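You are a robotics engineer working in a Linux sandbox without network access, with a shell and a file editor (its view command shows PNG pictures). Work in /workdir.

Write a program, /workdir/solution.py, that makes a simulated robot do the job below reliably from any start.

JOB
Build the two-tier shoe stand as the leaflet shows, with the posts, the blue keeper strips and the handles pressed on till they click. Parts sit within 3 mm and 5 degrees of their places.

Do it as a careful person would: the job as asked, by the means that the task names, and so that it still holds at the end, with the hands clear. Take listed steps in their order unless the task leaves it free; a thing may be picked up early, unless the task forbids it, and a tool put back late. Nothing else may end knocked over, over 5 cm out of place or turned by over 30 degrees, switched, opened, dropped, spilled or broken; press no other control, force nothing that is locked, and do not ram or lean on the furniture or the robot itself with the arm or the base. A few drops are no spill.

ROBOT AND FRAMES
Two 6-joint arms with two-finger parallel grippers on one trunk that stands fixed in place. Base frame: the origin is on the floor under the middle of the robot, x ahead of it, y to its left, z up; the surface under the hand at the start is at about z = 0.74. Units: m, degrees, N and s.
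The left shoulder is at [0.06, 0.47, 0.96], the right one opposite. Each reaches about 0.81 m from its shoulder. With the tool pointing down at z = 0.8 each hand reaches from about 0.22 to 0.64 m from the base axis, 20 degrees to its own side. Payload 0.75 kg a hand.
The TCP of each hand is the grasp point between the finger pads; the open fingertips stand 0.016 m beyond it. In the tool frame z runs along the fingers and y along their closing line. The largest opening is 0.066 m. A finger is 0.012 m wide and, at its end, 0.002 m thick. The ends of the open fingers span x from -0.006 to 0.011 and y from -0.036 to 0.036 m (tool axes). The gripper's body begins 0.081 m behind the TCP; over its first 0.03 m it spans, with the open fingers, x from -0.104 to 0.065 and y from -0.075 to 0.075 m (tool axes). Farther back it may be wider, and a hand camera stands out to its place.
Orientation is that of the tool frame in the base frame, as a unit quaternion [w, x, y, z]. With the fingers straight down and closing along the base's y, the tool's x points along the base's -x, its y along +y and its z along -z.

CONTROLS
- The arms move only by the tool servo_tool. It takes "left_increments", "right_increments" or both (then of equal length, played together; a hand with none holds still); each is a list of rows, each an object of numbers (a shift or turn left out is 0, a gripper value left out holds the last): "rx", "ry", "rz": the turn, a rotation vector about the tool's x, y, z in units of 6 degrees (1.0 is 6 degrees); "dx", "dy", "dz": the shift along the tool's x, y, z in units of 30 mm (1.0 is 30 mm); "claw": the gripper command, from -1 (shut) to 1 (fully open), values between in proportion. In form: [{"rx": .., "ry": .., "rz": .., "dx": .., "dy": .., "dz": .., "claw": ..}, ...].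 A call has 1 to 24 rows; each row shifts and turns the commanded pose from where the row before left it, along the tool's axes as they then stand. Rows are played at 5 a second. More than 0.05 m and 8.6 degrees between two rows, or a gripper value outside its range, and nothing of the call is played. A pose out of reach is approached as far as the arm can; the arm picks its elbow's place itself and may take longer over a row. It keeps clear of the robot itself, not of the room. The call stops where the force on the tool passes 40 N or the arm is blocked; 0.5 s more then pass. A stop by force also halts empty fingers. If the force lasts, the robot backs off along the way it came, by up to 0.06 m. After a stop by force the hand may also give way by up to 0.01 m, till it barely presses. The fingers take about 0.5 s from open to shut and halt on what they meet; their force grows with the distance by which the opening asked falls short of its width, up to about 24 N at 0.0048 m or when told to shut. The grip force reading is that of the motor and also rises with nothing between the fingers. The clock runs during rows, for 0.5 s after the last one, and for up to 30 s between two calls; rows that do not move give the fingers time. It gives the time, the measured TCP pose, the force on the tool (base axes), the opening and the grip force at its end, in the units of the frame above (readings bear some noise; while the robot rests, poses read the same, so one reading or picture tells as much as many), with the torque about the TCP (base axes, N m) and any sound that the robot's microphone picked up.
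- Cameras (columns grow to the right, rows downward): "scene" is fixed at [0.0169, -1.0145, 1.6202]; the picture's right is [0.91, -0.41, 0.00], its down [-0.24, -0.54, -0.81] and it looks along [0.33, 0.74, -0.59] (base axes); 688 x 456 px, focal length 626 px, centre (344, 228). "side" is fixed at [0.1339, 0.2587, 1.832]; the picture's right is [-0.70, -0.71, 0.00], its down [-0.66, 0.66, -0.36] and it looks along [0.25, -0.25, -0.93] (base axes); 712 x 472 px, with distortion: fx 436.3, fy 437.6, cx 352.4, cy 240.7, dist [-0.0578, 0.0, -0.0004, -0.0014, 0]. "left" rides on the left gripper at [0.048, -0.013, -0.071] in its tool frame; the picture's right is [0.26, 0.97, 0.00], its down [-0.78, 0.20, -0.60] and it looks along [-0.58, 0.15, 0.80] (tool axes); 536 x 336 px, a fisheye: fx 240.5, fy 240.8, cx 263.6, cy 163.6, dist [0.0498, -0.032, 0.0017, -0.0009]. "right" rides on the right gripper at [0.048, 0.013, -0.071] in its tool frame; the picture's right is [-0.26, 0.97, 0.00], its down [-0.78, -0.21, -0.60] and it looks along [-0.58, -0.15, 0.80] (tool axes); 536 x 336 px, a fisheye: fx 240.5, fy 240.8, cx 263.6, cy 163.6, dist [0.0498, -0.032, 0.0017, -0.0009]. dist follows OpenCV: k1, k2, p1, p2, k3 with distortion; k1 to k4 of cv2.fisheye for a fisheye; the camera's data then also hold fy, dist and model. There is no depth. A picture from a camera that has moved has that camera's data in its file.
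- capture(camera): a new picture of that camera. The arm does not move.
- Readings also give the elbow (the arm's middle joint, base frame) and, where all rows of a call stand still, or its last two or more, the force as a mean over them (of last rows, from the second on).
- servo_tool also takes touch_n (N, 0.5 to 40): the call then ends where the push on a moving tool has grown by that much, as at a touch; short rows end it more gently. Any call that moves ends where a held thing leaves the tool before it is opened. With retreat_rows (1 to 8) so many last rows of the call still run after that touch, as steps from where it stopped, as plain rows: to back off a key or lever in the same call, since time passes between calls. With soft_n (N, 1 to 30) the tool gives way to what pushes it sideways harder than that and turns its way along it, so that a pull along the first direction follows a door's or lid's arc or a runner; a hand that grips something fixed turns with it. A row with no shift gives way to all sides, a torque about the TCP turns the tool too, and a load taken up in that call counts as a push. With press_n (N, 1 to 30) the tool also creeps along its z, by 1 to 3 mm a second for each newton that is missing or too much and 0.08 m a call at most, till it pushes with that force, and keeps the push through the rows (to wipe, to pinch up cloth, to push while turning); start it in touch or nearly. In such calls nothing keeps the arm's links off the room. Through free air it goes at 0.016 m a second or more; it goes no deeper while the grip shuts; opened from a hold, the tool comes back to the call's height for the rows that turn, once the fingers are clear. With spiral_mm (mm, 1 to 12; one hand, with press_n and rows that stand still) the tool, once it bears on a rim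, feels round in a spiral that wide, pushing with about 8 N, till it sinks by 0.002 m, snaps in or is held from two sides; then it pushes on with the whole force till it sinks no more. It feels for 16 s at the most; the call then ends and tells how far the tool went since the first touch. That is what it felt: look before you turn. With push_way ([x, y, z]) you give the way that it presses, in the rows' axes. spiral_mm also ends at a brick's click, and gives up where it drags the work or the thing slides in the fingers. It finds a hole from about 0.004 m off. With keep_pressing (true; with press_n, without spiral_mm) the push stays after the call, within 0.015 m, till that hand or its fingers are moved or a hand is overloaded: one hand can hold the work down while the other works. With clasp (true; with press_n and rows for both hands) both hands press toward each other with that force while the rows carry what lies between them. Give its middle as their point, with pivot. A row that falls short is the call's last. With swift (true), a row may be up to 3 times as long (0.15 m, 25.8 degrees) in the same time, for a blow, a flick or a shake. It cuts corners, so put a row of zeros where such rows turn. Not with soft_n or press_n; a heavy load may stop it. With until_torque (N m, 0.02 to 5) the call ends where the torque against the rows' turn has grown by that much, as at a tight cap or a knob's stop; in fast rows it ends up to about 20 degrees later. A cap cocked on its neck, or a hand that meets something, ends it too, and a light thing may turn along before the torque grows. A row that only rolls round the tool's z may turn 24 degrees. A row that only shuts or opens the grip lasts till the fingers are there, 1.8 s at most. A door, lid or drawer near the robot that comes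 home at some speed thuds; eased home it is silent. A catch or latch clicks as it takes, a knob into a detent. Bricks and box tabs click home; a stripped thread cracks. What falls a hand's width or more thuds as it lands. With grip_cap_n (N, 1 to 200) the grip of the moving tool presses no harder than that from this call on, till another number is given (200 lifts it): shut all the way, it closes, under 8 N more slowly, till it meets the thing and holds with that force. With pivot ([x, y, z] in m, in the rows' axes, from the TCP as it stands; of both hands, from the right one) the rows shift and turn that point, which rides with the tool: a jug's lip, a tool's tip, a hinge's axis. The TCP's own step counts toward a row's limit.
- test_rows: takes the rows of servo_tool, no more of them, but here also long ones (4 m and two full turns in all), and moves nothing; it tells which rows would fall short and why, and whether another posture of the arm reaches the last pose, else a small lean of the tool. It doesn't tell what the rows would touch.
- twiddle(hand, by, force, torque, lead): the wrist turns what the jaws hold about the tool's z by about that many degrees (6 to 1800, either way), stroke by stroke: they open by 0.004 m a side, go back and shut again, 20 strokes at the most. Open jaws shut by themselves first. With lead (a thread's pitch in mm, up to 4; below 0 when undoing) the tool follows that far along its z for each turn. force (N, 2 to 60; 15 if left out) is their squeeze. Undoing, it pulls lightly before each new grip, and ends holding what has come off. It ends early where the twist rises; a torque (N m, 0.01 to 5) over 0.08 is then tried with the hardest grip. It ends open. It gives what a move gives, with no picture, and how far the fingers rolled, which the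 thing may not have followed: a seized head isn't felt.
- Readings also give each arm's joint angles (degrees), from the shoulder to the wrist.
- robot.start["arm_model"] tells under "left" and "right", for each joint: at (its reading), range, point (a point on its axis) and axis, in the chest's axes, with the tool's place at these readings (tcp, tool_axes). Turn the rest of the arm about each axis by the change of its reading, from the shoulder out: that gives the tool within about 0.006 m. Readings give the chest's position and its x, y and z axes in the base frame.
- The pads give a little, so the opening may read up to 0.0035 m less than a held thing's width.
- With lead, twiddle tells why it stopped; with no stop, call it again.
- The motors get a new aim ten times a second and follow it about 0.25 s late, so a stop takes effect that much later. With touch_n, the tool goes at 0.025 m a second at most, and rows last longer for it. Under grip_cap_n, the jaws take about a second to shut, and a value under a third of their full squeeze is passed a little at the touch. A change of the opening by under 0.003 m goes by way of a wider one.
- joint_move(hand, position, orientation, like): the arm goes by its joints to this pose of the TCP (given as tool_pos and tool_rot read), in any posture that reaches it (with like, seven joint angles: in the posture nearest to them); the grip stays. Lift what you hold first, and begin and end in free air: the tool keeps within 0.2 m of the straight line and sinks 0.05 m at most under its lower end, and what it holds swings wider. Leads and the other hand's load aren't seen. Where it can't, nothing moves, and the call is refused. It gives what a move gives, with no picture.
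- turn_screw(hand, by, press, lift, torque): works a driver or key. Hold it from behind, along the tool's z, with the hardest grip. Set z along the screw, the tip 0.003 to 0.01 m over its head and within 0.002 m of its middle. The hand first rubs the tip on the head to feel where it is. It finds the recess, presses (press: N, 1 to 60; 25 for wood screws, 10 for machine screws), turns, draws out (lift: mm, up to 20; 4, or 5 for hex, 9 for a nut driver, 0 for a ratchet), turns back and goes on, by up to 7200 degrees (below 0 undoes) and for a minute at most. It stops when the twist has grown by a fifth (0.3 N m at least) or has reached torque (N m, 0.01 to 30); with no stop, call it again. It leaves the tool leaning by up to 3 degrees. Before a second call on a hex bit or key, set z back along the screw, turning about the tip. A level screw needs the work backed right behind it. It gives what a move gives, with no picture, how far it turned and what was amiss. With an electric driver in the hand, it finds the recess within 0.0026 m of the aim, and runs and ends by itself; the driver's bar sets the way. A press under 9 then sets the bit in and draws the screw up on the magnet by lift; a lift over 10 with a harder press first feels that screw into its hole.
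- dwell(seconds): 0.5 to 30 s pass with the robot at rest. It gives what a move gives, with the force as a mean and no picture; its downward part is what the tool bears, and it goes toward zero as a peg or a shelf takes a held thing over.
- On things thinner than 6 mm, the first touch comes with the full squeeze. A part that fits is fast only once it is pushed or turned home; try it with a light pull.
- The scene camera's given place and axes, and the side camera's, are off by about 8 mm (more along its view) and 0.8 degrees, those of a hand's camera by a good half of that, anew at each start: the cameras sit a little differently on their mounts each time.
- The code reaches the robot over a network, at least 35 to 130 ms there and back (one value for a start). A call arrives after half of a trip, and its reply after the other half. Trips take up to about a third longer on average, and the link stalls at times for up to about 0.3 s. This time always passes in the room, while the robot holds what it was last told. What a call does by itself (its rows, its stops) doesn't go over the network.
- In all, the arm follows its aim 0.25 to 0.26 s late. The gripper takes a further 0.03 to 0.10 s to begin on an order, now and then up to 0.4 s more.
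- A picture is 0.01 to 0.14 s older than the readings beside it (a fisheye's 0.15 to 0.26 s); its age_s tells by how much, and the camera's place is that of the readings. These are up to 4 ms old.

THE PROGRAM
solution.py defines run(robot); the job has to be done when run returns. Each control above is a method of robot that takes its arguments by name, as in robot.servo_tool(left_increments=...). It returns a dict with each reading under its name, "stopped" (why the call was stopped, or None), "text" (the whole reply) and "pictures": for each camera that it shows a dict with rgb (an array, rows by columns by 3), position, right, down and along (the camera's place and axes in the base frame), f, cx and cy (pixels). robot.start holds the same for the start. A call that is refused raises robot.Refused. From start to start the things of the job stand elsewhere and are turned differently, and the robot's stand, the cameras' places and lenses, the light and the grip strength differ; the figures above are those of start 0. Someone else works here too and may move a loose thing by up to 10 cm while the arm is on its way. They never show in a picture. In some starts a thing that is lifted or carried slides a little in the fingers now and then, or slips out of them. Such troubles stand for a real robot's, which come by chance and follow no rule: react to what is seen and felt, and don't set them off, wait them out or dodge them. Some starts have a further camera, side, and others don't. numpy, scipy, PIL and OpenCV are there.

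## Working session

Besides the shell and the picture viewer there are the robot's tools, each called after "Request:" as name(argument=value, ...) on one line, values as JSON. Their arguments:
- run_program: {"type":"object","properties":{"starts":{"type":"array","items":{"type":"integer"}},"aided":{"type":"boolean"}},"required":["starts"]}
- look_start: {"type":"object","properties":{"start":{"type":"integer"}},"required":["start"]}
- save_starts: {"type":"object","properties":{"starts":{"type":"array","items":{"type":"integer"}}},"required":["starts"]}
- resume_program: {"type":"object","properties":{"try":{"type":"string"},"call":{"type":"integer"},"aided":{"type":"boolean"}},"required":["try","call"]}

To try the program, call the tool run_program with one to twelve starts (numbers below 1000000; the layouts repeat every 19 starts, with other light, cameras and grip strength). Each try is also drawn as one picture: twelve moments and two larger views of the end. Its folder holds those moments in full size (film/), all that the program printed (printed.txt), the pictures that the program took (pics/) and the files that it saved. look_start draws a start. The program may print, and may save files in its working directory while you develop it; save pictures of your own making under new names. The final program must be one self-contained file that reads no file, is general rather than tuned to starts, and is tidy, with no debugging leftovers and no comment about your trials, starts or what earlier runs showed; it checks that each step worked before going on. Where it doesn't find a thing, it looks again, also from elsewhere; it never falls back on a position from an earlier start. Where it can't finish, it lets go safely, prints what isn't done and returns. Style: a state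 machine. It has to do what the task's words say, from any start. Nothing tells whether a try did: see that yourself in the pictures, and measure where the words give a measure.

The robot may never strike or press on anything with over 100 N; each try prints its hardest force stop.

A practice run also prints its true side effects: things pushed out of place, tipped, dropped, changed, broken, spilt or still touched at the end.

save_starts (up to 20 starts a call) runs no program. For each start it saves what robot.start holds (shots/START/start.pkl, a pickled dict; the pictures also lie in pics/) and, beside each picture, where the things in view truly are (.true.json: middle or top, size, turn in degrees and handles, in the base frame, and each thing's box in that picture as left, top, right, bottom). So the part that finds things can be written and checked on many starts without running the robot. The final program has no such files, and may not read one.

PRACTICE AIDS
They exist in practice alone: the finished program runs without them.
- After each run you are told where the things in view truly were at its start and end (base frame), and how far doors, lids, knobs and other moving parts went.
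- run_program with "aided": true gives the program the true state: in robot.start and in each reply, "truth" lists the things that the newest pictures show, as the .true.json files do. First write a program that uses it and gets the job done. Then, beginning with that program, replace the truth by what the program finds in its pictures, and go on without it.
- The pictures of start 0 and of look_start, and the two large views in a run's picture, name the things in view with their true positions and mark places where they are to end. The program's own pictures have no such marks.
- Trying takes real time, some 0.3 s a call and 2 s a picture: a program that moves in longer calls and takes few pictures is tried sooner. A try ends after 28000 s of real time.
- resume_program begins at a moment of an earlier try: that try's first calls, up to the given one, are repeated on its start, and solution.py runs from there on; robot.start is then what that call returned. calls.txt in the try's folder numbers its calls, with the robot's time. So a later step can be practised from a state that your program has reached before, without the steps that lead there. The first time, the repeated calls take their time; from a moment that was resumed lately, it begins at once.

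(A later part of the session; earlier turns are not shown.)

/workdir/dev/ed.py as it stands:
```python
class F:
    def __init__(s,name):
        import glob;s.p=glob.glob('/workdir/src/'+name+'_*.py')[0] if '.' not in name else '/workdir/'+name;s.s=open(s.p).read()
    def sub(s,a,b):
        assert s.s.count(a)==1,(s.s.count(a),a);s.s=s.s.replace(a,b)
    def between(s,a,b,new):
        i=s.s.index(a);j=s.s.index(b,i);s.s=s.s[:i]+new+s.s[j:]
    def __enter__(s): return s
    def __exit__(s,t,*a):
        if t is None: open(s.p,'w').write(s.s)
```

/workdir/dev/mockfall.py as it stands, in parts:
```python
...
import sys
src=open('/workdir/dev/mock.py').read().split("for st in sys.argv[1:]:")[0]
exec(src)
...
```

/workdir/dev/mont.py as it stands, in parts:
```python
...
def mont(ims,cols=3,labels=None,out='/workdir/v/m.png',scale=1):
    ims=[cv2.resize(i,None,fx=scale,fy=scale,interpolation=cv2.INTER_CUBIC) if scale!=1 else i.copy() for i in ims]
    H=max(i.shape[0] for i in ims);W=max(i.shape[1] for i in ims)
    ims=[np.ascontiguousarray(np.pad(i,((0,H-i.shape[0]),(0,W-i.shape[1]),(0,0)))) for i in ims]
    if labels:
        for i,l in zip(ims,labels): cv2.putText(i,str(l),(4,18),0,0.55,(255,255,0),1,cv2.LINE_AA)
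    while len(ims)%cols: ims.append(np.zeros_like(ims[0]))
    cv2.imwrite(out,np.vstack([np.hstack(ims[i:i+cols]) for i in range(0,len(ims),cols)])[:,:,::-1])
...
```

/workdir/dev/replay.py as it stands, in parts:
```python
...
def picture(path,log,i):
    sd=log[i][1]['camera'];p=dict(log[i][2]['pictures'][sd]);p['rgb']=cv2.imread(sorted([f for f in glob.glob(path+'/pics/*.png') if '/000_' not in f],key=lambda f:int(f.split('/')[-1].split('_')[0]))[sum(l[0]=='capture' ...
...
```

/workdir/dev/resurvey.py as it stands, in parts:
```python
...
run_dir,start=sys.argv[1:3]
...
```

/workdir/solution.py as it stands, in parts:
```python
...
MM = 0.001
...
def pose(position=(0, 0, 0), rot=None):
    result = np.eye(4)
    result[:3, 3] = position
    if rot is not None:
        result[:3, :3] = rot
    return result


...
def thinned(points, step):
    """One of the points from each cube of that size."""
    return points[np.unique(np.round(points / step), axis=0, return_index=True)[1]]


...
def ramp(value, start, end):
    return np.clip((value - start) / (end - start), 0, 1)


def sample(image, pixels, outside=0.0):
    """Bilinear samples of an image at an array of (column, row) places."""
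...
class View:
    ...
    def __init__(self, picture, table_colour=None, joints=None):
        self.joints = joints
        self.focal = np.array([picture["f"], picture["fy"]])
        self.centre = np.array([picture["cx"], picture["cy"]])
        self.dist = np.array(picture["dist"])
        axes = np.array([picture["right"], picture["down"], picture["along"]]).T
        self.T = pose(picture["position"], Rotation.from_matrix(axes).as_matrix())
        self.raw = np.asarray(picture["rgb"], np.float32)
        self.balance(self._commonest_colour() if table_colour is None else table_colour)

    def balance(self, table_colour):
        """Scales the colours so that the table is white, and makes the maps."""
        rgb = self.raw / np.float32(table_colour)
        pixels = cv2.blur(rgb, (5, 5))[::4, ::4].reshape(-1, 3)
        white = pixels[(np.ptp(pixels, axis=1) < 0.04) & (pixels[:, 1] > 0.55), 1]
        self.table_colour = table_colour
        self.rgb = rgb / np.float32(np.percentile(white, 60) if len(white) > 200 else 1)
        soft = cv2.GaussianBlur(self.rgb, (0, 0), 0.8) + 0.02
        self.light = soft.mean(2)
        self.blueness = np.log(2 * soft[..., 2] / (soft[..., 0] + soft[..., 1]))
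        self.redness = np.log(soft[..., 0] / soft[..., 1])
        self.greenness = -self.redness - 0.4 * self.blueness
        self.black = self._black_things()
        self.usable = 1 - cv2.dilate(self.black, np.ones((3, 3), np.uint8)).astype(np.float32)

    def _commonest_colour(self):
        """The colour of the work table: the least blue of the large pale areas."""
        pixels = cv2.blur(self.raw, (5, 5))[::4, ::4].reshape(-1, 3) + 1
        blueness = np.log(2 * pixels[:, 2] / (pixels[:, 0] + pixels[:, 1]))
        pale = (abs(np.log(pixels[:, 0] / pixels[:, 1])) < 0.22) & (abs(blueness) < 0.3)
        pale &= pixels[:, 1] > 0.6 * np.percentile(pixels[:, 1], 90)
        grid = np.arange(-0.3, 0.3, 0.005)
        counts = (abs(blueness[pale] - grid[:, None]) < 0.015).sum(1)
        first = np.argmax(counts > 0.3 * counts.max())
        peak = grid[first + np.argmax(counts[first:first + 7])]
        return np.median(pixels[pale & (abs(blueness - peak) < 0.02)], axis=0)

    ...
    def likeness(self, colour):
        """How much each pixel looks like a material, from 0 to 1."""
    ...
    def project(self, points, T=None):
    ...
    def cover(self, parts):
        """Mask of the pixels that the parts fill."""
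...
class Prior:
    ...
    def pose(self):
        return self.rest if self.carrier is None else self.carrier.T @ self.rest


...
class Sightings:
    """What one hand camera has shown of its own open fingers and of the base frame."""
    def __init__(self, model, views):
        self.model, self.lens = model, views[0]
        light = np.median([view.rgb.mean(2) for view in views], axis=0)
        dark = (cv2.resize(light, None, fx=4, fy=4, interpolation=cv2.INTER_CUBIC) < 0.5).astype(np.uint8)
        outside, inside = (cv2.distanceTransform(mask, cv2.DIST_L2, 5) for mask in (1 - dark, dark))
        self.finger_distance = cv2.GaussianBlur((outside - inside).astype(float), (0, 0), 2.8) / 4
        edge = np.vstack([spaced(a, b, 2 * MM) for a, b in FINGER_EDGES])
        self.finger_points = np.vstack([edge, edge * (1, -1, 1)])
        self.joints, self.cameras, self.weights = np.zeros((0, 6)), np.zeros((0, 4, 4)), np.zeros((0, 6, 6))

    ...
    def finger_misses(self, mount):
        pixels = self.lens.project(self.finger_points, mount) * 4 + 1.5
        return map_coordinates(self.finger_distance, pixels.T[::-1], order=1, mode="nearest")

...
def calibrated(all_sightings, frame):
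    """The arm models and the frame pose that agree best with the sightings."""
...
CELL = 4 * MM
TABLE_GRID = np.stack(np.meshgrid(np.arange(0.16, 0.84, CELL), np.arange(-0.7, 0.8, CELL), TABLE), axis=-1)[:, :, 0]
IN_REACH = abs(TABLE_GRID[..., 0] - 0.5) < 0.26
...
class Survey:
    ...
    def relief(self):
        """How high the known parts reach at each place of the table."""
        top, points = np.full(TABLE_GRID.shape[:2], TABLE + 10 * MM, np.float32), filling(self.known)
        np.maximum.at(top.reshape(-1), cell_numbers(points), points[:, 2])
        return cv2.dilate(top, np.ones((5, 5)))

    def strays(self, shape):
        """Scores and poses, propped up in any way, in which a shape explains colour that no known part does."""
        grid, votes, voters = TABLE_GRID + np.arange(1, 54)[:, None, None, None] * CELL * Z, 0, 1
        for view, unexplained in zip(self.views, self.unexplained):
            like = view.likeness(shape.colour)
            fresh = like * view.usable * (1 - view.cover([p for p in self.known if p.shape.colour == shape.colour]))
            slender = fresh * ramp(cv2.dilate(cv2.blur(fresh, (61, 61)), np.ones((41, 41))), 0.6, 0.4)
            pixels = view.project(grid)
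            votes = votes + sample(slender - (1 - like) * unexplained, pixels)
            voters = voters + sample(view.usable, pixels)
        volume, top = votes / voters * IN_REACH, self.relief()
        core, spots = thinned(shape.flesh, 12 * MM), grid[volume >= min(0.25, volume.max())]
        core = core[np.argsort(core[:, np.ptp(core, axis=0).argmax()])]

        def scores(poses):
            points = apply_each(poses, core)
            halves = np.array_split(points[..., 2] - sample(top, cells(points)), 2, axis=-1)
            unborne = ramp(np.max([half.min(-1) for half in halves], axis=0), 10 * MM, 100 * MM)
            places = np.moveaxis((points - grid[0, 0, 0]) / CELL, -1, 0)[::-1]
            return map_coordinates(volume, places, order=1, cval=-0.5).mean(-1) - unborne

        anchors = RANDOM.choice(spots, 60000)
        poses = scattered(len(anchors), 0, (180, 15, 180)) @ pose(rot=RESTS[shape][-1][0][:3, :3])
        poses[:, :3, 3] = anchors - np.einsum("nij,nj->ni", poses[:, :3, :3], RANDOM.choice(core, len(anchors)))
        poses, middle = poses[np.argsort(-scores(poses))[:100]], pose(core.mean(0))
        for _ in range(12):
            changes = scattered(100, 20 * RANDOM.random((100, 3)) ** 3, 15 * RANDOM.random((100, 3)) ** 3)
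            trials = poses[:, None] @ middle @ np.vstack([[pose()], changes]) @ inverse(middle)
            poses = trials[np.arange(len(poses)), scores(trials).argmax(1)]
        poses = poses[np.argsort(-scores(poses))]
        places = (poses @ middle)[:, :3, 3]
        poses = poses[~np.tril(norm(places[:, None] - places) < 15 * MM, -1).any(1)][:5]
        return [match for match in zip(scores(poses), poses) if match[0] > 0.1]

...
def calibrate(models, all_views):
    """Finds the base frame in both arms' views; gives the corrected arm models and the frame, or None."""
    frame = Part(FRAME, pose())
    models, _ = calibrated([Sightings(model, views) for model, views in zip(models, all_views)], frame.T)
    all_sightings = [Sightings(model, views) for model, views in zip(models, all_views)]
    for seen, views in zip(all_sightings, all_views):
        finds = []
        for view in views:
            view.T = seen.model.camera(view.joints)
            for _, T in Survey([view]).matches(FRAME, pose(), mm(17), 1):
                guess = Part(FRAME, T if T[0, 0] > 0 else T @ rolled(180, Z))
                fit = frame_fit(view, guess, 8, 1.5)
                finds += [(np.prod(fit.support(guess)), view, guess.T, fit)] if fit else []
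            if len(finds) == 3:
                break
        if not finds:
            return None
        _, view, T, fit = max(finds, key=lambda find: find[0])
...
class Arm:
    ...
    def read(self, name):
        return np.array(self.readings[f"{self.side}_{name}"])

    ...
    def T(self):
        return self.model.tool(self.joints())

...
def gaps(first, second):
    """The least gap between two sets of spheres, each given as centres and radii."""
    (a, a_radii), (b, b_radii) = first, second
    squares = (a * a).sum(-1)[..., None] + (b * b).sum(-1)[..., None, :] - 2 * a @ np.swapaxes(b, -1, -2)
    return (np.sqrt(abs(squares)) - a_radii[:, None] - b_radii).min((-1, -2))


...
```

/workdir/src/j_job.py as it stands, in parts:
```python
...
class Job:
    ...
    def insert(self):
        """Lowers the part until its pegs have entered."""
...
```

```bash
cd /workdir && rm -rf src_014 && cp -r src src_014 && cp solution.py dev/solution_014.py && cat > dev/peaks.py <<'EOF'
"""Peak temporary memory by function: exec after the program's source."""
import tracemalloc as _tm,atexit as _ax
_PK={};_ST=[]
def _wrap(owner,name):
    f=getattr(owner,name) if owner else globals()[name];key=(owner.__name__+'.' if owner else '')+name
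    def g(*a,**k):
        cur,pk=_tm.get_traced_memory()
        if _ST: _ST[-1][1]=max(_ST[-1][1],pk)
        _tm.reset_peak();_ST.append([cur,cur])
        try: return f(*a,**k)
        finally:
            base,pk=_ST.pop();pk=max(pk,_tm.get_traced_memory()[1]);_PK[key]=max(_PK.get(key,(0,0)),(pk-base,pk))
            if _ST: _ST[-1][1]=max(_ST[-1][1],pk)
    setattr(owner,name,g) if owner else globals().__setitem__(name,g)
for _o,_n in [(None,'calibrate'),(None,'calibrated'),(Sightings,'__init__'),(Survey,'matches'),(Survey,'strays'),(Fit,'__init__'),(None,'seek'),(Edges,'appeal'),(Arm,'learn_camera'),(Meeting,'__init__'),(Meeting,'stages'),(None,'cheapest_stages'),(None,'plan_route'),(None,'plan_viewpoint'),(None,'plan_lookout'),(Site,'resting_places'),(Job,'put_down'),(None,'posture_library'),(View,'__init__')]: _wrap(_o,_n)
_tm.start()
_ax.register(lambda:[print('%-22s temp %4d MB  total %4d MB'%(k,v[0]>>20,v[1]>>20)) for k,v in sorted(_PK.items(),key=lambda kv:-kv[1][0])]+[print('maxrss',__import__('resource').getrusage(0).ru_maxrss>>10)])
EOF
sed 's#^job=Job#exec(open("/workdir/dev/peaks.py").read());job=Job#' dev/resurvey.py > /tmp/rs.py
sed 's#^for st in sys.argv\[1:\]:#exec(open("/workdir/dev/peaks.py").read())\nfor st in sys.argv[1:]:#' dev/mock.py > /tmp/mk.py
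(OMP_NUM_THREADS=1 python3 /tmp/rs.py runs/014_start2020 2020 | grep -E "temp|maxrss" > /tmp/rs.out) & OMP_NUM_THREADS=1 timeout 550 python3 /tmp/mk.py 17 > /tmp/mk.out; wait; cat /tmp/rs.out; echo; cat /tmp/mk.out; cat dev/mockfall.py | head -40; cat dev/tpaint.py | head -30
```

```text
calibrate              temp  135 MB  total  282 MB
Sightings.__init__     temp   69 MB  total  238 MB
seek                   temp   30 MB  total  188 MB
Edges.appeal           temp   29 MB  total  188 MB
posture_library        temp   25 MB  total   36 MB
Survey.matches         temp   23 MB  total  214 MB
View.__init__          temp   12 MB  total   16 MB
Arm.learn_camera       temp   12 MB  total   96 MB
Fit.__init__           temp    4 MB  total  196 MB
calibrated             temp    0 MB  total  191 MB
maxrss 416

The shoe stand is built.
17 rows 3167 calls 410 cpu 219
plan_viewpoint         temp  157 MB  total  180 MB
Meeting.__init__       temp  111 MB  total  136 MB
plan_route             temp   45 MB  total   69 MB
cheapest_stages        temp   36 MB  total   60 MB
posture_library        temp   25 MB  total   36 MB
View.__init__          temp   12 MB  total   15 MB
Arm.learn_camera       temp   12 MB  total   96 MB
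Meeting.stages         temp    6 MB  total   39 MB
maxrss 341
"""Offline planning check for parts that lie in unusual ways: python3 dev/mockfall.py seed kind..."""
import sys
src=open('/workdir/dev/mock.py').read().split("for st in sys.argv[1:]:")[0]
exec(src)
def why(j): pass
plan_route=_route
rng=np.random.default_rng(int(sys.argv[1]))
KINDS={'post':(POST,(7,8,9,10),[rolled(90,Y,(0,0,90),9)]),
 'handle':(HANDLE,(19,20),[rolled(90,X,(0,0,45),10)]),
 'strip':(STRIP,(5,6,17,18),[rolled(90,X,(0,0,6.3),12),rolled(180,X,(0,0,6.3),6.3),pose()]),
 'bar':(BAR,(11,12),[rolled(90,X,(0,0,13),12),rolled(180,X,(0,0,14),14),rolled(270,X,(0,0,13),12),pose()]),
 'rod':(ROD,(13,14,15,16),[pose(mm(0,0,5))])}
_choose=Job.choose
def choose(self):
    global DESC
    if self.slots[1].part is None:
        for slot in self.slots[1:K]:
            p=min(self.loose(slot.shape),key=lambda p:norm(p.T[:3,3]-self.frame.T[:3,3]));p.T=slot.seat(self.frame);slot.part=p
        loose=self.loose(SHAPE);p=loose[0];self.parts=[q for q in self.parts if q not in loose[1:]]
        others=[q for q in self.parts if q is not p];tree=cKDTree(filling(others));target=self.slots[K].seat(self.frame)[:3,3];home=p.T[:3,3].copy()
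        r=rng.integers(len(LYING))
        for _ in range(3000):
            xy=home+(target-home)*rng.random()+rng.normal(size=3)*.05
            T=flat_pose(xy[0],xy[1],rng.uniform(0,6.28))@LYING[r]@pose(-SHAPE.hull.mean(0)*(1,1,0))
            loc=apply(inverse(self.frame.T)@T,SHAPE.hull);on=(abs(loc.mean(0)[:2])<mm(50,140)).all()
            if on: T=shifted(T,Z*(.176 if K>16 and rng.random()<.7 else .0305))
            pts=apply(T,SHAPE.skin)
            if pts[:,0].min()<self.frame.T[0,3]-.27 or loc[:,0].max()>.13: continue
            if tree.query(pts[pts[:,2]>pts[:,2].min()+.004])[0].min()>.003: break
        p.T=T;DESC='rest %d at %s yaw %.0f'%(r,np.round(apply(inverse(self.frame.T),pts.mean(0))/MM),yaw_of(inverse(self.frame.T)@level_axes(p))/DEG%180)
    if self.slots[K].part: return None
    return _choose(self)
Job.choose=choose
Job.finish=lambda s:None
_ho=Job.hand_over;_sa=Job.set_aside
def ho(s): STEPS.append('H');return _ho(s)
def sa(s): STEPS.append('A');return _sa(s)
Job.hand_over=ho;Job.set_aside=sa
for kind in sys.argv[2:]:
  SHAPE,SL,LYING=KINDS[kind]
"""Paints a fallen part into recorded pictures and runs the search: python3 dev/tpaint.py seed count kind..."""
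exec(open('/workdir/dev/rejob.py').read())
trace=lambda*a:L.append(a)
rng=np.random.default_rng(int(sys.argv[1]))
KINDS={'post':(POST,[rolled(90,Y,(0,0,90),9)]),'handle':(HANDLE,[rolled(90,X,(0,0,45),10)]),
 'strip':(STRIP,[rolled(90,X,(0,0,6.3),12),pose()]),
 'bar':(BAR,[rolled(90,X,(0,0,13),12),rolled(180,X,(0,0,14),14),rolled(270,X,(0,0,13),12)]),'rod':(ROD,[pose(mm(0,0,5))])}
COL={'grey':(.56,.61,.76),'blue':(.33,.43,.9),'steel':(.66,.80,.85)}
def paint(v,p,scene):
    px=v.project(apply(p.T,p.shape.skin));h,w=v.light.shape
    x0,y0=np.maximum(px.min(0)-4,0).astype(int);x1,y1=np.minimum(px.max(0)+5,(w,h)).astype(int)
    if x1<=x0+2 or y1<=y0+2: return
    g=np.stack(np.meshgrid(np.arange(2*x0,2*x1)/2-.25,np.arange(2*y0,2*y1)/2-.25),-1);u=(g-v.centre)/v.focal;r=norm(u)
    a=np.linspace(0,1.45,400);s=a*a;k=v.dist;ang=np.interp(r,a*(1+s*(k[0]+s*(k[1]+s*(k[2]+s*k[3])))),a)
    rays=np.dstack([unit(u)*np.sin(ang)[...,None],np.cos(ang)]).reshape(-1,3)@v.T[:3,:3].T;eye=v.T[:3,3]
    d=v.first_hits(eye+rays,[p])[0];hit=np.isfinite(d);hit[hit]=d[hit]<v.first_hits(eye+rays[hit],scene)[0]
    P=(eye+rays*np.where(np.isfinite(d),d,np.nan)[:,None]).reshape(*r.shape,3)
    n=np.cross(np.gradient(P,axis=0),np.gradient(P,axis=1));nz=np.nan_to_num(unit(n)[...,2],nan=0)
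    m=np.float32(hit.reshape(r.shape));col=np.float32((.55+.45*np.clip(nz,-.3,1))[...,None]*COL[p.shape.colour])*m[...,None]
    dn=lambda im:cv2.GaussianBlur(cv2.resize(im,(x1-x0,y1-y0),interpolation=cv2.INTER_AREA),(0,0),.7)
    free=1-v.black[y0:y1,x0:x1];m,col=dn(m)*free,dn(col)*free[...,None];gain=np.median((v.raw/np.maximum(v.rgb,1e-3)).reshape(-1,3),axis=0)
    v.raw=v.raw.copy();v.raw[y0:y1,x0:x1]=v.raw[y0:y1,x0:x1]*(1-m[...,None])+col*gain+m[...,None]*rng.normal(size=col.shape)*2;v.balance(v.table_colour)
EP=[]
for run in RUNS('012'):
    path,log,notes=load(run)
    EP+=[(run,path,log,n,notes[k+1]) for k,n in enumerate(notes) if n[1]=='look_again']
tiles=[]
for kind in sys.argv[3:]:
  for _ in range(int(sys.argv[2])):
    run,path,log,n,after=EP[rng.integers(len(EP))];j=job_at(path,log,after);j.part=None;S,LY=KINDS[kind];L=[]
```

```bash
cd /workdir && sed -n 30,60p dev/tpaint.py; sed 's#^tiles=\[\]#exec(open("/workdir/dev/peaks.py").read());tiles=[]#' dev/tpaint.py > /tmp/tp.py; OMP_NUM_THREADS=1 timeout 560 python3 /tmp/tp.py 5 1 bar handle rod 2>&1 | tee /tmp/tp_old.out
```

```text
    run,path,log,n,after=EP[rng.integers(len(EP))];j=job_at(path,log,after);j.part=None;S,LY=KINDS[kind];L=[]
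    views=[view_at(path,log,n[2],i) for i in range(n[0],after[0]) if log[i][0]=='capture'];tree=cKDTree(filling(j.parts));r=rng.integers(len(LY))
    for _ in range(5000):
        T=flat_pose(j.frame.T[0,3]+rng.uniform(-.22,.08),rng.uniform(-.5,.5),rng.uniform(0,6.28))@LY[r]@pose(-S.hull.mean(0)*(1,1,0))
        loc=apply(inverse(j.frame.T)@T,S.hull)
        if (abs(loc.mean(0)[:2])<mm(50,140)).all(): T=shifted(T,Z*.0305)
        pts=apply(T,S.skin)
        if pts[:,0].min()<j.frame.T[0,3]-.27 or loc[:,0].max()>.13: continue
        if sum(sample(v.usable,v.project(pts)).mean()>.7 for v in views)>=3 and tree.query(pts[pts[:,2]>pts[:,2].min()+.004])[0].min()>.003: break
    true=Part(S,T)
    for v in views: paint(v,true,j.parts)
    j.kit=j.kit+[S];old=list(j.parts);t=time.time();ok=j.take_stock(views);new=[p for p in j.parts if p not in old]
    err=[round(cKDTree(pts).query(apply(p.T,p.shape.skin))[0].max()/MM,1) for p in new];mid=[np.round(apply(p.T,S.flesh.mean(0))/MM-apply(T,S.flesh.mean(0))/MM,1) for p in new]
    print(kind,r,run,n[0],np.round(loc.mean(0)/MM),ok,err,mid,'%.0fs'%(time.time()-t),flush=True)
    if not ok or max(err)>3.6:
        print('    ',[a[1:] for a in L if a[0]=='score' or a[1]==S.name][-5:]);tiles+=[overlay(v,[],1) for v in best_views(views,true,3)]
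if tiles: cv2.imwrite('/workdir/v/m%s.png'%sys.argv[1],np.vstack([np.hstack(tiles[i:i+3]) for i in range(0,min(len(tiles),12),3)])[...,::-1])
bar 2 012_89 529 [-158.  107.   12.] True [np.float64(0.3)] [array([ 0.1,  0.2, -0.1])] 25s
handle 0 012_85 472 [-17.  76.  10.] True [np.float64(3.1)] [array([-0.3,  0.3, -0.6])] 21s
rod 0 012_86 525 [-191.  -58.   10.] True [np.float64(3.3)] [array([-0.3, -1.8, -0.2])] 15s
Survey.strays          temp  705 MB  total  748 MB
seek                   temp   45 MB  total   85 MB
Edges.appeal           temp   44 MB  total   85 MB
View.__init__          temp   12 MB  total   13 MB
Fit.__init__           temp    2 MB  total   42 MB
maxrss 913
```

```bash
cd /workdir && python3 - <<'EOF'
exec(open('dev/ed.py').read())
with F('c') as f:
    f.sub('self.raw = np.asarray(picture["rgb"], np.float32)','self.raw = np.asarray(picture["rgb"])')
    f.sub('rgb = self.raw / np.float32(table_colour)','rgb = np.float32(self.raw) / np.float32(table_colour)')
    f.sub('cv2.blur(self.raw, (5, 5))','cv2.blur(np.float32(self.raw), (5, 5))')
with F('e') as f:
    f.sub("""        self.model, self.lens = model, views[0]
        light =""","""        self.lens = views[0]
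        light =""")
    f.sub("cv2.GaussianBlur((outside - inside).astype(float), (0, 0), 2.8) / 4","cv2.GaussianBlur(outside - inside, (0, 0), 2.8) / 4")
    f.sub("""        self.joints, self.cameras, self.weights = np.zeros((0, 6))""","""        self.start_over(model)

    def start_over(self, model):
        self.model = model
        self.joints, self.cameras, self.weights = np.zeros((0, 6))""")
    f.sub("map_coordinates(self.finger_distance, pixels.T[::-1], order=1,","map_coordinates(self.finger_distance, pixels.T[::-1], output=float, order=1,")
with F('f') as f:
    f.sub("""    models, _ = calibrated([Sightings(model, views) for model, views in zip(models, all_views)], frame.T)
    all_sightings = [Sightings(model, views) for model, views in zip(models, all_views)]
    for seen, views in zip(all_sightings, all_views):
        finds = []
""","""    all_sightings = [Sightings(model, views) for model, views in zip(models, all_views)]
    models, _ = calibrated(all_sightings, frame.T)
    for seen, model, views in zip(all_sightings, models, all_views):
        seen.start_over(model)
        finds = []
""")
    f.sub("""        all_sightings = [Sightings(model, views) for model, views in zip(models, all_views)]
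        for seen, views in zip(all_sightings, all_views):
""","""        for seen, model, views in zip(all_sightings, models, all_views):
            seen.start_over(model)
""")
    f.between("        grid, votes, voters = TABLE_GRID","        core = core[np.argsort","""        heights = np.arange(1, 54) * CELL
        votes, voters = np.zeros((2, len(heights), *IN_REACH.shape), np.float32)
        for view, unexplained in zip(self.views, self.unexplained):
            like = view.likeness(shape.colour)
            fresh = like * view.usable * (1 - view.cover([p for p in self.known if p.shape.colour == shape.colour]))
            slender = fresh * ramp(cv2.dilate(cv2.blur(fresh, (61, 61)), np.ones((41, 41))), 0.6, 0.4)
            opinion = slender - (1 - like) * unexplained
            for k, height in enumerate(heights):
                pixels = view.project(TABLE_GRID + Z * height)
                votes[k] += sample(opinion, pixels)
                voters[k] += sample(view.usable, pixels)
        volume, top, corner = votes / (voters + 1) * IN_REACH, self.relief(), TABLE_GRID[0, 0] + Z * heights[0]
        spots = corner + np.argwhere(volume >= min(0.25, volume.max()))[:, ::-1] * CELL
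        core = thinned(shape.flesh, 12 * MM)
""")
    f.sub("(points - grid[0, 0, 0]) / CELL","(points - corner) / CELL")
    f.sub("""        poses, middle = poses[np.argsort(-scores(poses))[:100]], pose(core.mean(0))
""","""        ranking = np.argsort(-np.concatenate([scores(batch) for batch in np.split(poses, 12)]))
        poses, middle = poses[ranking[:100]], pose(core.mean(0))
""")
with F('i') as f:
    f.sub("    (a, a_radii), (b, b_radii) = first, second\n","    a, a_radii, b, b_radii = map(np.float32, (*first, *second))\n")
    f.sub("(np.sqrt(abs(squares)) - a_radii[:, None] - b_radii).min((-1, -2))","((np.sqrt(abs(squares)) - b_radii).min(-1) - a_radii).min(-1)")
EOF
python3 dev/final.py; awk 'length>120' solution.py
(OMP_NUM_THREADS=1 python3 dev/resurvey.py runs/014_start2020 2020 > /tmp/rs.out; OMP_NUM_THREADS=1 python3 /tmp/tp.py 5 1 bar handle rod > /tmp/tp.out 2>&1) & OMP_NUM_THREADS=1 timeout 550 python3 /tmp/mk.py 17 > /tmp/mk.out; wait; cat /tmp/rs.out /tmp/tp.out /tmp/mk.out
```

```text
2141 lines; trace left: []
unused: []
unread attrs: set()
import rss 97 MB, peak 102 MB
job rss 117 MB, peak 137 MB
learn_camera  0.1 s rss 181 MB, peak 180 MB
learn_camera  0.1 s rss 233 MB, peak 233 MB
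calibrate  10.7 s rss 226 MB, peak 296 MB
find_resting keeper strip 4.9 s rss 253 MB, peak 296 MB
find_resting post 2.8 s rss 253 MB, peak 296 MB
find_resting handle 2.9 s rss 244 MB, peak 296 MB
find_resting side bar 10.7 s rss 246 MB, peak 296 MB
find_resting rod 9.8 s rss 254 MB, peak 296 MB
find_resting post holder 0.9 s rss 254 MB, peak 296 MB
find_resting rod rack 1.6 s rss 243 MB, peak 296 MB
next: choose 23 of 23 45 s rss 243 MB, peak 296 MB
   base frame [0.5733 0.1474 0.74  ] 8.9
   keeper strip [0.3448 0.0521 0.74  ] 87.2
   keeper strip [0.4053 0.0649 0.74  ] 87.2
   keeper strip [0.3937 0.2506 0.74  ] -89.0
   keeper strip [0.3371 0.266  0.74  ] 98.1
   post [ 0.3833 -0.2425  0.7458] -0.0
   post [ 0.3873 -0.0774  0.7458] -0.0
   post [ 0.3845 -0.1875  0.7458] 0.0
   post [ 0.3859 -0.1326  0.7458] 0.0
   handle [ 0.5413 -0.2894  0.7401] 173.1
   handle [ 0.5991 -0.2242  0.74  ] -1.3
   side bar [ 0.6425 -0.1523  0.74  ] 175.5
   side bar [ 0.5728 -0.0807  0.74  ] 180.0
   rod [0.4909 0.3683 0.7566] 178.4
   rod [0.4922 0.3992 0.7566] 178.4
   rod [0.4934 0.4609 0.757 ] 178.5
   rod [0.4925 0.4298 0.7569] 178.6
   rod [0.4945 0.4922 0.7569] 178.5
   rod [0.4969 0.5856 0.7569] -1.2
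   rod [0.4949 0.5229 0.7569] 178.6
   rod [0.496  0.5543 0.7569] 178.7
   post holder [ 0.3854 -0.1601  0.7396] 88.7
   rod rack [0.4934 0.4774 0.7401] 88.0
bar 2 012_89 529 [-158.  107.   12.] True [np.float64(0.4)] [array([ 0.1,  0.2, -0.1])] 22s
handle 0 012_85 472 [-17.  76.  10.] True [np.float64(3.1)] [array([-0.3,  0.3, -0.6])] 21s
rod 0 012_86 525 [-191.  -58.   10.] True [np.float64(0.5)] [array([ 0. ,  0.2, -0.1])] 12s
Survey.strays          temp  135 MB  total  170 MB
seek                   temp   45 MB  total   77 MB
Edges.appeal           temp   44 MB  total   77 MB
View.__init__          temp   10 MB  total   11 MB
Fit.__init__           temp    2 MB  total   34 MB
maxrss 353
The shoe stand is built.
17 rows 3167 calls 410 cpu 210
Meeting.__init__       temp  111 MB  total  132 MB
plan_viewpoint         temp   83 MB  total  103 MB
cheapest_stages        temp   36 MB  total   55 MB
posture_library        temp   25 MB  total   34 MB
plan_route             temp   24 MB  total   43 MB
Arm.learn_camera       temp   12 MB  total   75 MB
View.__init__          temp   10 MB  total   13 MB
Meeting.stages         temp    3 MB  total   33 MB
maxrss 261
```

```bash
cd /workdir && cat > dev/episodes.py <<'EOF'
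"""Finds the look_again episodes in a try and shows the pictures around them: python3 dev/episodes.py 014 2016 ..."""
import sys,glob,re,cv2,numpy as np
sys.path.insert(0,'/workdir/dev');from mont import mont
ims,labs=[],[]
for st in sys.argv[2:]:
    d=f'/workdir/runs/{sys.argv[1]}_start{st}';calls=[l.split() for l in open(d+'/calls.txt') if l[0].isdigit()]
    pics=sorted((p for p in glob.glob(d+'/pics/*.png') if '/000_' not in p),key=lambda p:int(p.split('/')[-1].split('_')[0]))
    s=''.join(c[3][0] for c in calls);caps=[i for i,c in enumerate(s) if c=='c']
    for m in re.finditer(r'(?:(?:s+[jd])+c){4,}',s[52:]):
        k=sum(i<m.start()+52 for i in caps);print(st,'episode at call',calls[m.start()+52][:2],s[m.start()+30:m.end()+62])
        for i in range(k-4,k+2): ims.append(cv2.imread(pics[i])[...,::-1]);labs.append(f'{st} {calls[caps[i]][1]}s '+pics[i].split('_')[-1][:-4]+(' after' if i>=k else ''))
mont(ims,3,labs,'/workdir/v/episodes.png',0.9)
EOF
python3 dev/episodes.py 014 2016 2017; cp v/episodes.png v/episodes_a.png; python3 dev/episodes.py 014 2012 2018; cp v/episodes.png v/episodes_b.png
```

```text
2016 episode at call ['574', '1239.0'] ssssjsjsjccsccssssssccsjcssssssssjcsjcsjcsjcssjcssjcsssssjssjccsccssssss
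2017 episode at call ['214', '416.9'] jccsccsssssccsssssssccsjcsjcsjcsjcsjcsjcsjcsjcsjcssjcssjcsssssjsjccsccsssssc
2017 episode at call ['394', '813.0'] sjssjccsccsssccsssssccsssjcsssssjsssssjcsjcsjcssjcsjcssjcssssssjsjccsssssssjs
2012 episode at call ['154', '304.0'] csjcssssssjccsccssssccssjsjcsssssssjcsjcsjcssjcsjcsjcsssssjsssjccsccsssssc
2018 episode at call ['485', '1035.8'] cssssccssjcssssssjsjccsjcsjcsjcsjcsjcssjssjccsccsssscc
```

View /workdir/v/episodes_a.png

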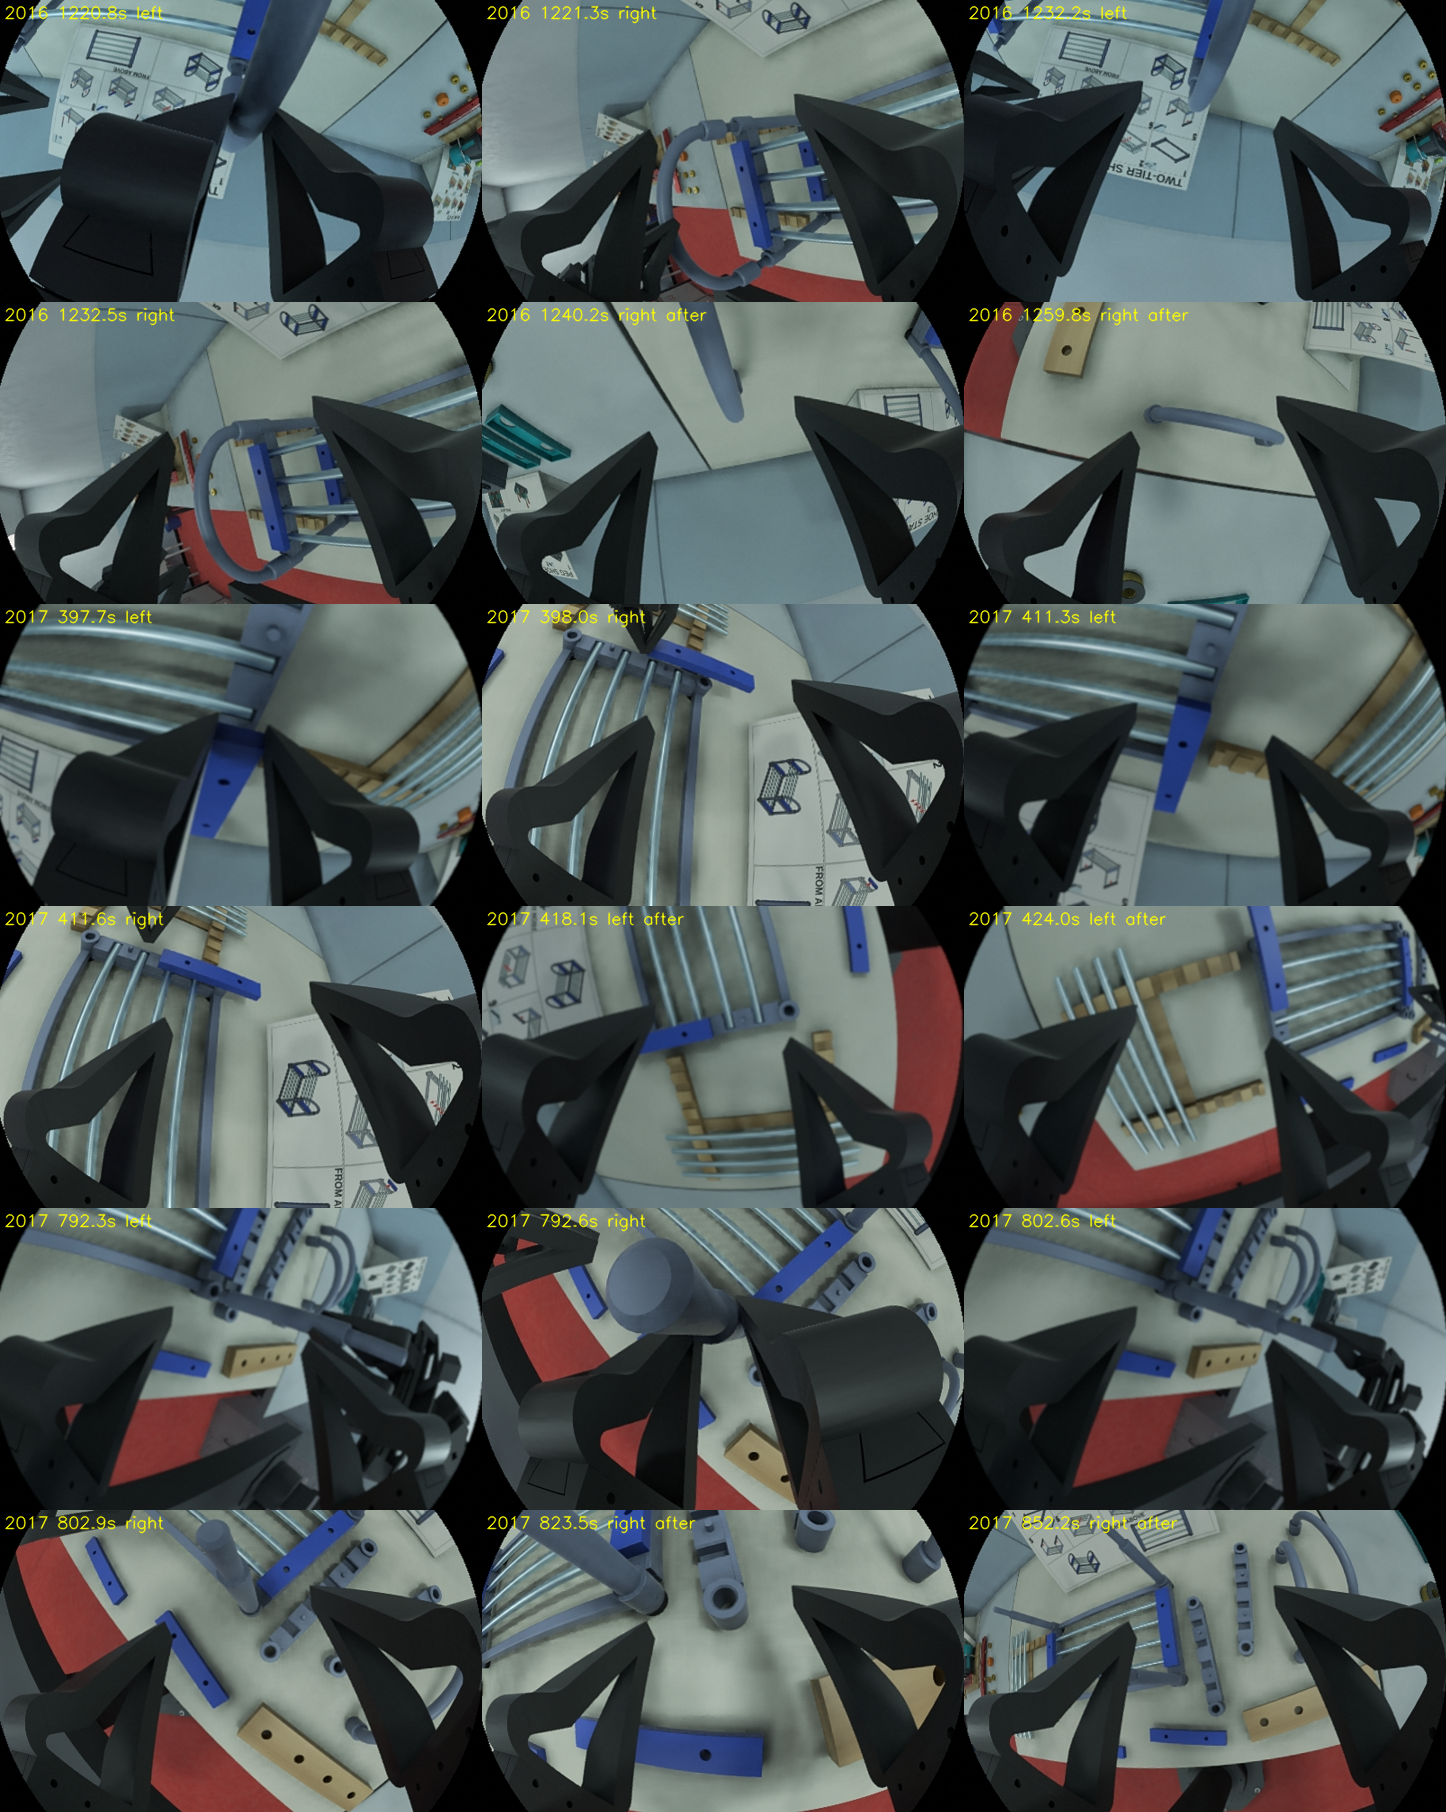

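View /workdir/v/episodes_b.png

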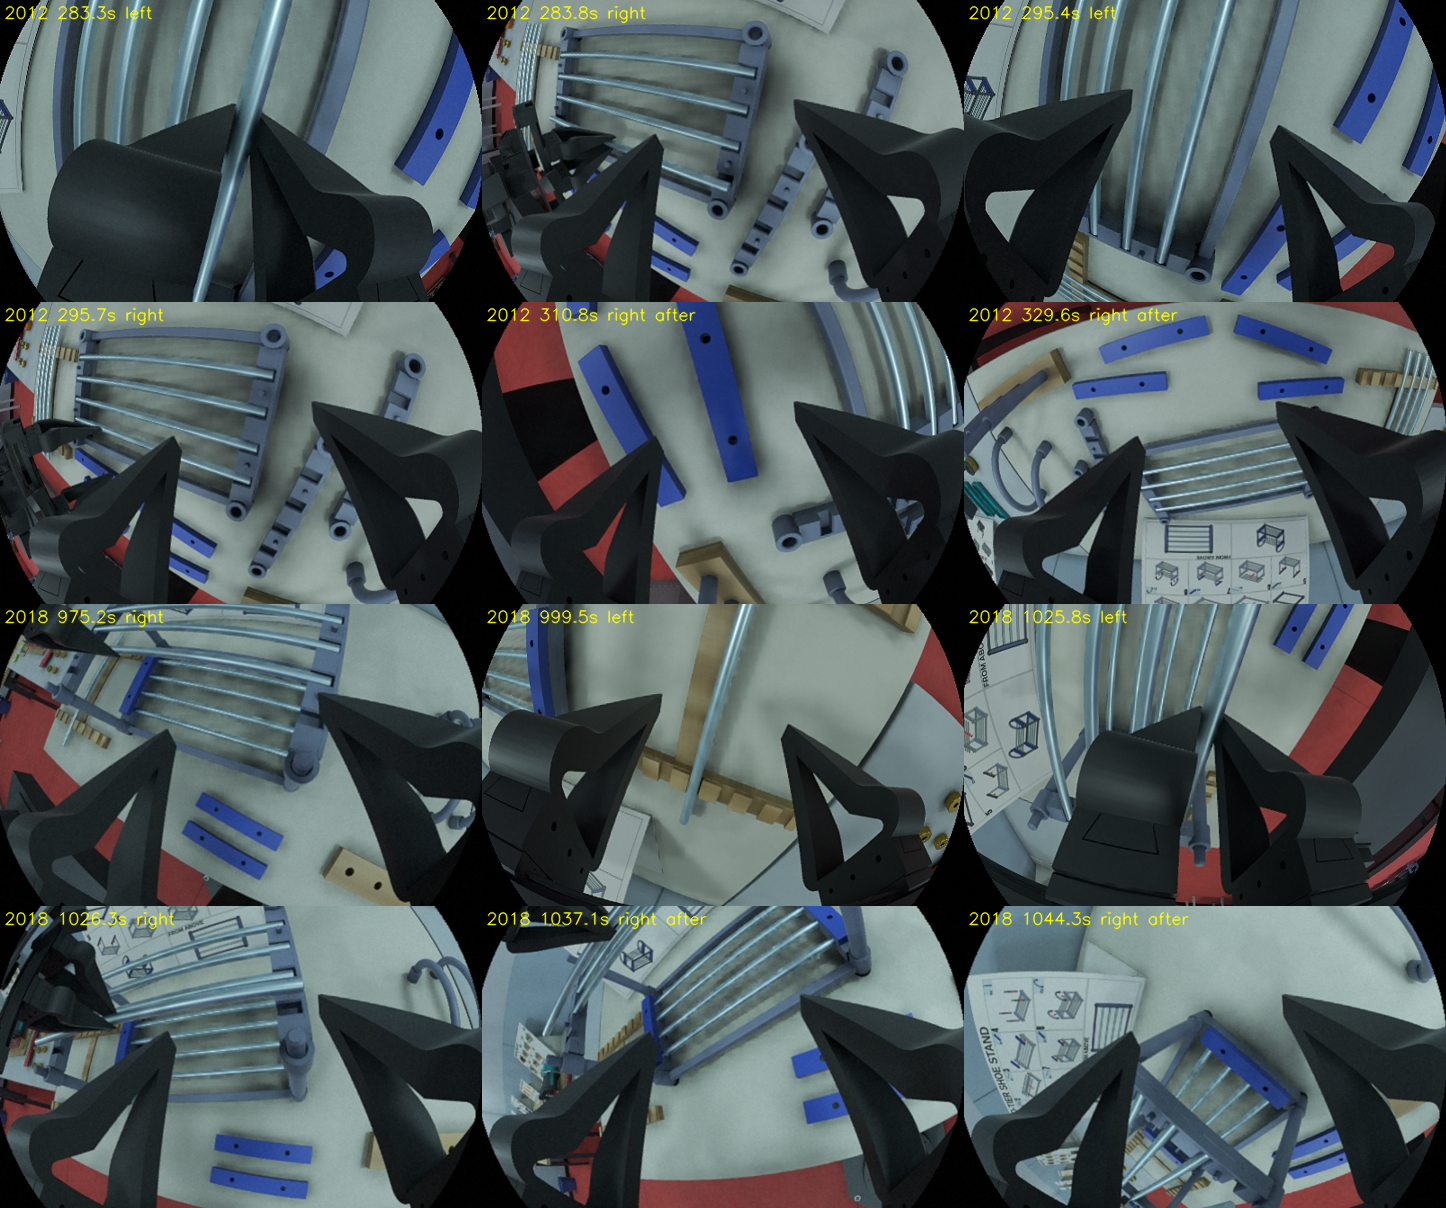

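```bash
cd /workdir && cat > dev/span.py <<'EOF'
"""Pictures of a try between two times: python3 dev/span.py 014 2017 t0 t1 [t0 t1 ...]"""
import sys,glob,cv2
sys.path.insert(0,'/workdir/dev');from mont import mont
d=f'/workdir/runs/{sys.argv[1]}_start{sys.argv[2]}';T=[float(l.split()[1]) for l in open(d+'/calls.txt') if l[0].isdigit() and 'capture' in l]
pics=sorted((p for p in glob.glob(d+'/pics/*.png') if '/000_' not in p),key=lambda p:int(p.split('/')[-1].split('_')[0]))
R=list(map(float,sys.argv[3:]));sel=[(t,p) for t,p in zip(T,pics) if any(a<=t<=b for a,b in zip(R[::2],R[1::2]))]
mont([cv2.imread(p)[...,::-1] for t,p in sel],3,[f"{t}s {p.split('/')[-1]}" for t,p in sel],'/workdir/v/span.png',0.9)
EOF
python3 dev/span.py 014 2017 8 14 30 38 352 395 480 530; awk '$2>355 && $2<418 || $2>480 && $2<530 {printf "%s:%s:%s ", $1,$2,substr($4,1,1)}' runs/014_start2017/calls.txt
```

```text
181:361.3:s 182:363.7:s 183:364.6:j 184:364.9:c 185:366.4:s 186:368.8:s 187:371.0:s 188:373.2:s 189:378.3:s 190:379.2:j 191:384.5:s 192:385.4:j 193:385.7:c 194:386.0:c 195:388.0:s 196:388.2:c 197:389.1:c 198:391.6:s 199:393.0:s 200:394.3:s 201:395.7:s 202:397.5:s 203:397.7:c 204:398.0:c 205:401.0:s 206:402.4:s 207:403.7:s 208:405.2:s 209:406.7:s 210:409.1:s 211:411.0:s 212:411.3:c 213:411.6:c 214:416.9:s 215:417.9:j 238:483.2:s 239:484.2:j 240:484.5:c 241:491.3:s 242:496.1:s 243:497.1:j 244:497.3:c 245:528.2:s 
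```

View /workdir/v/span.png

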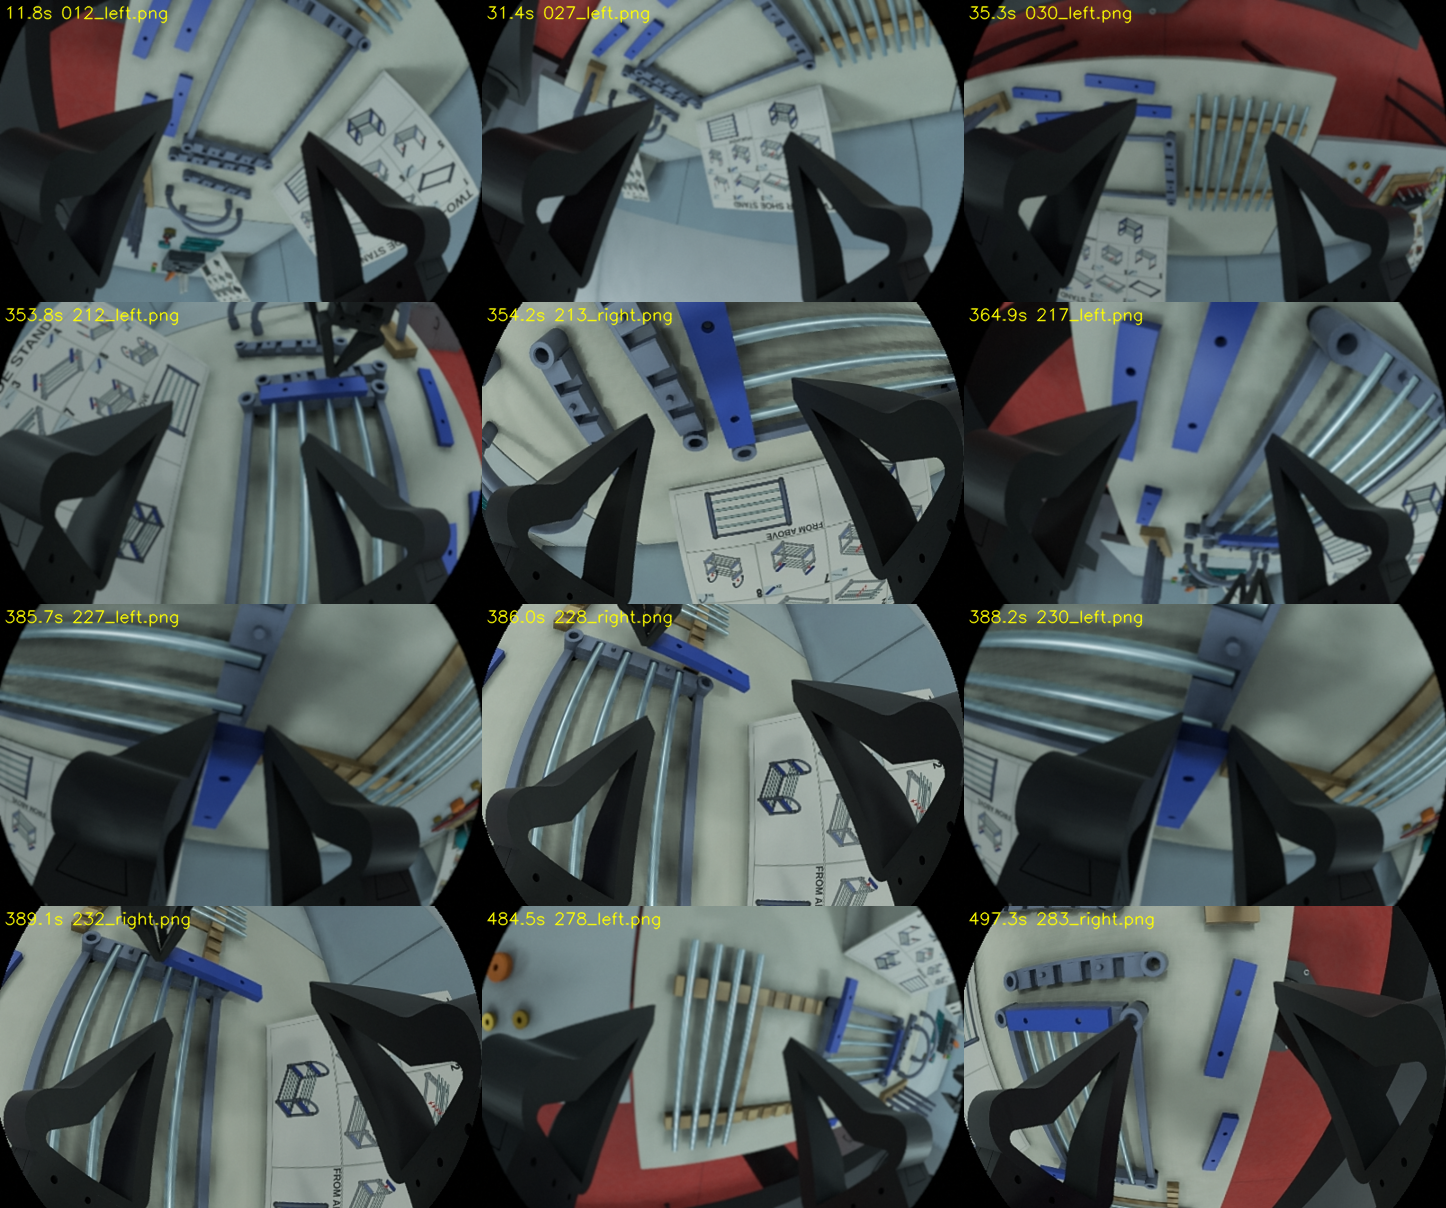

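Request:
save_starts(starts=[2017,2018])

```text
shots/2017: start.pkl, pics/000_scene.true.json, pics/000_right.true.json, pics/000_left.true.json, pics/000_side.true.json
shots/2018: start.pkl, pics/000_scene.true.json, pics/000_right.true.json, pics/000_left.true.json, pics/000_side.true.json
```

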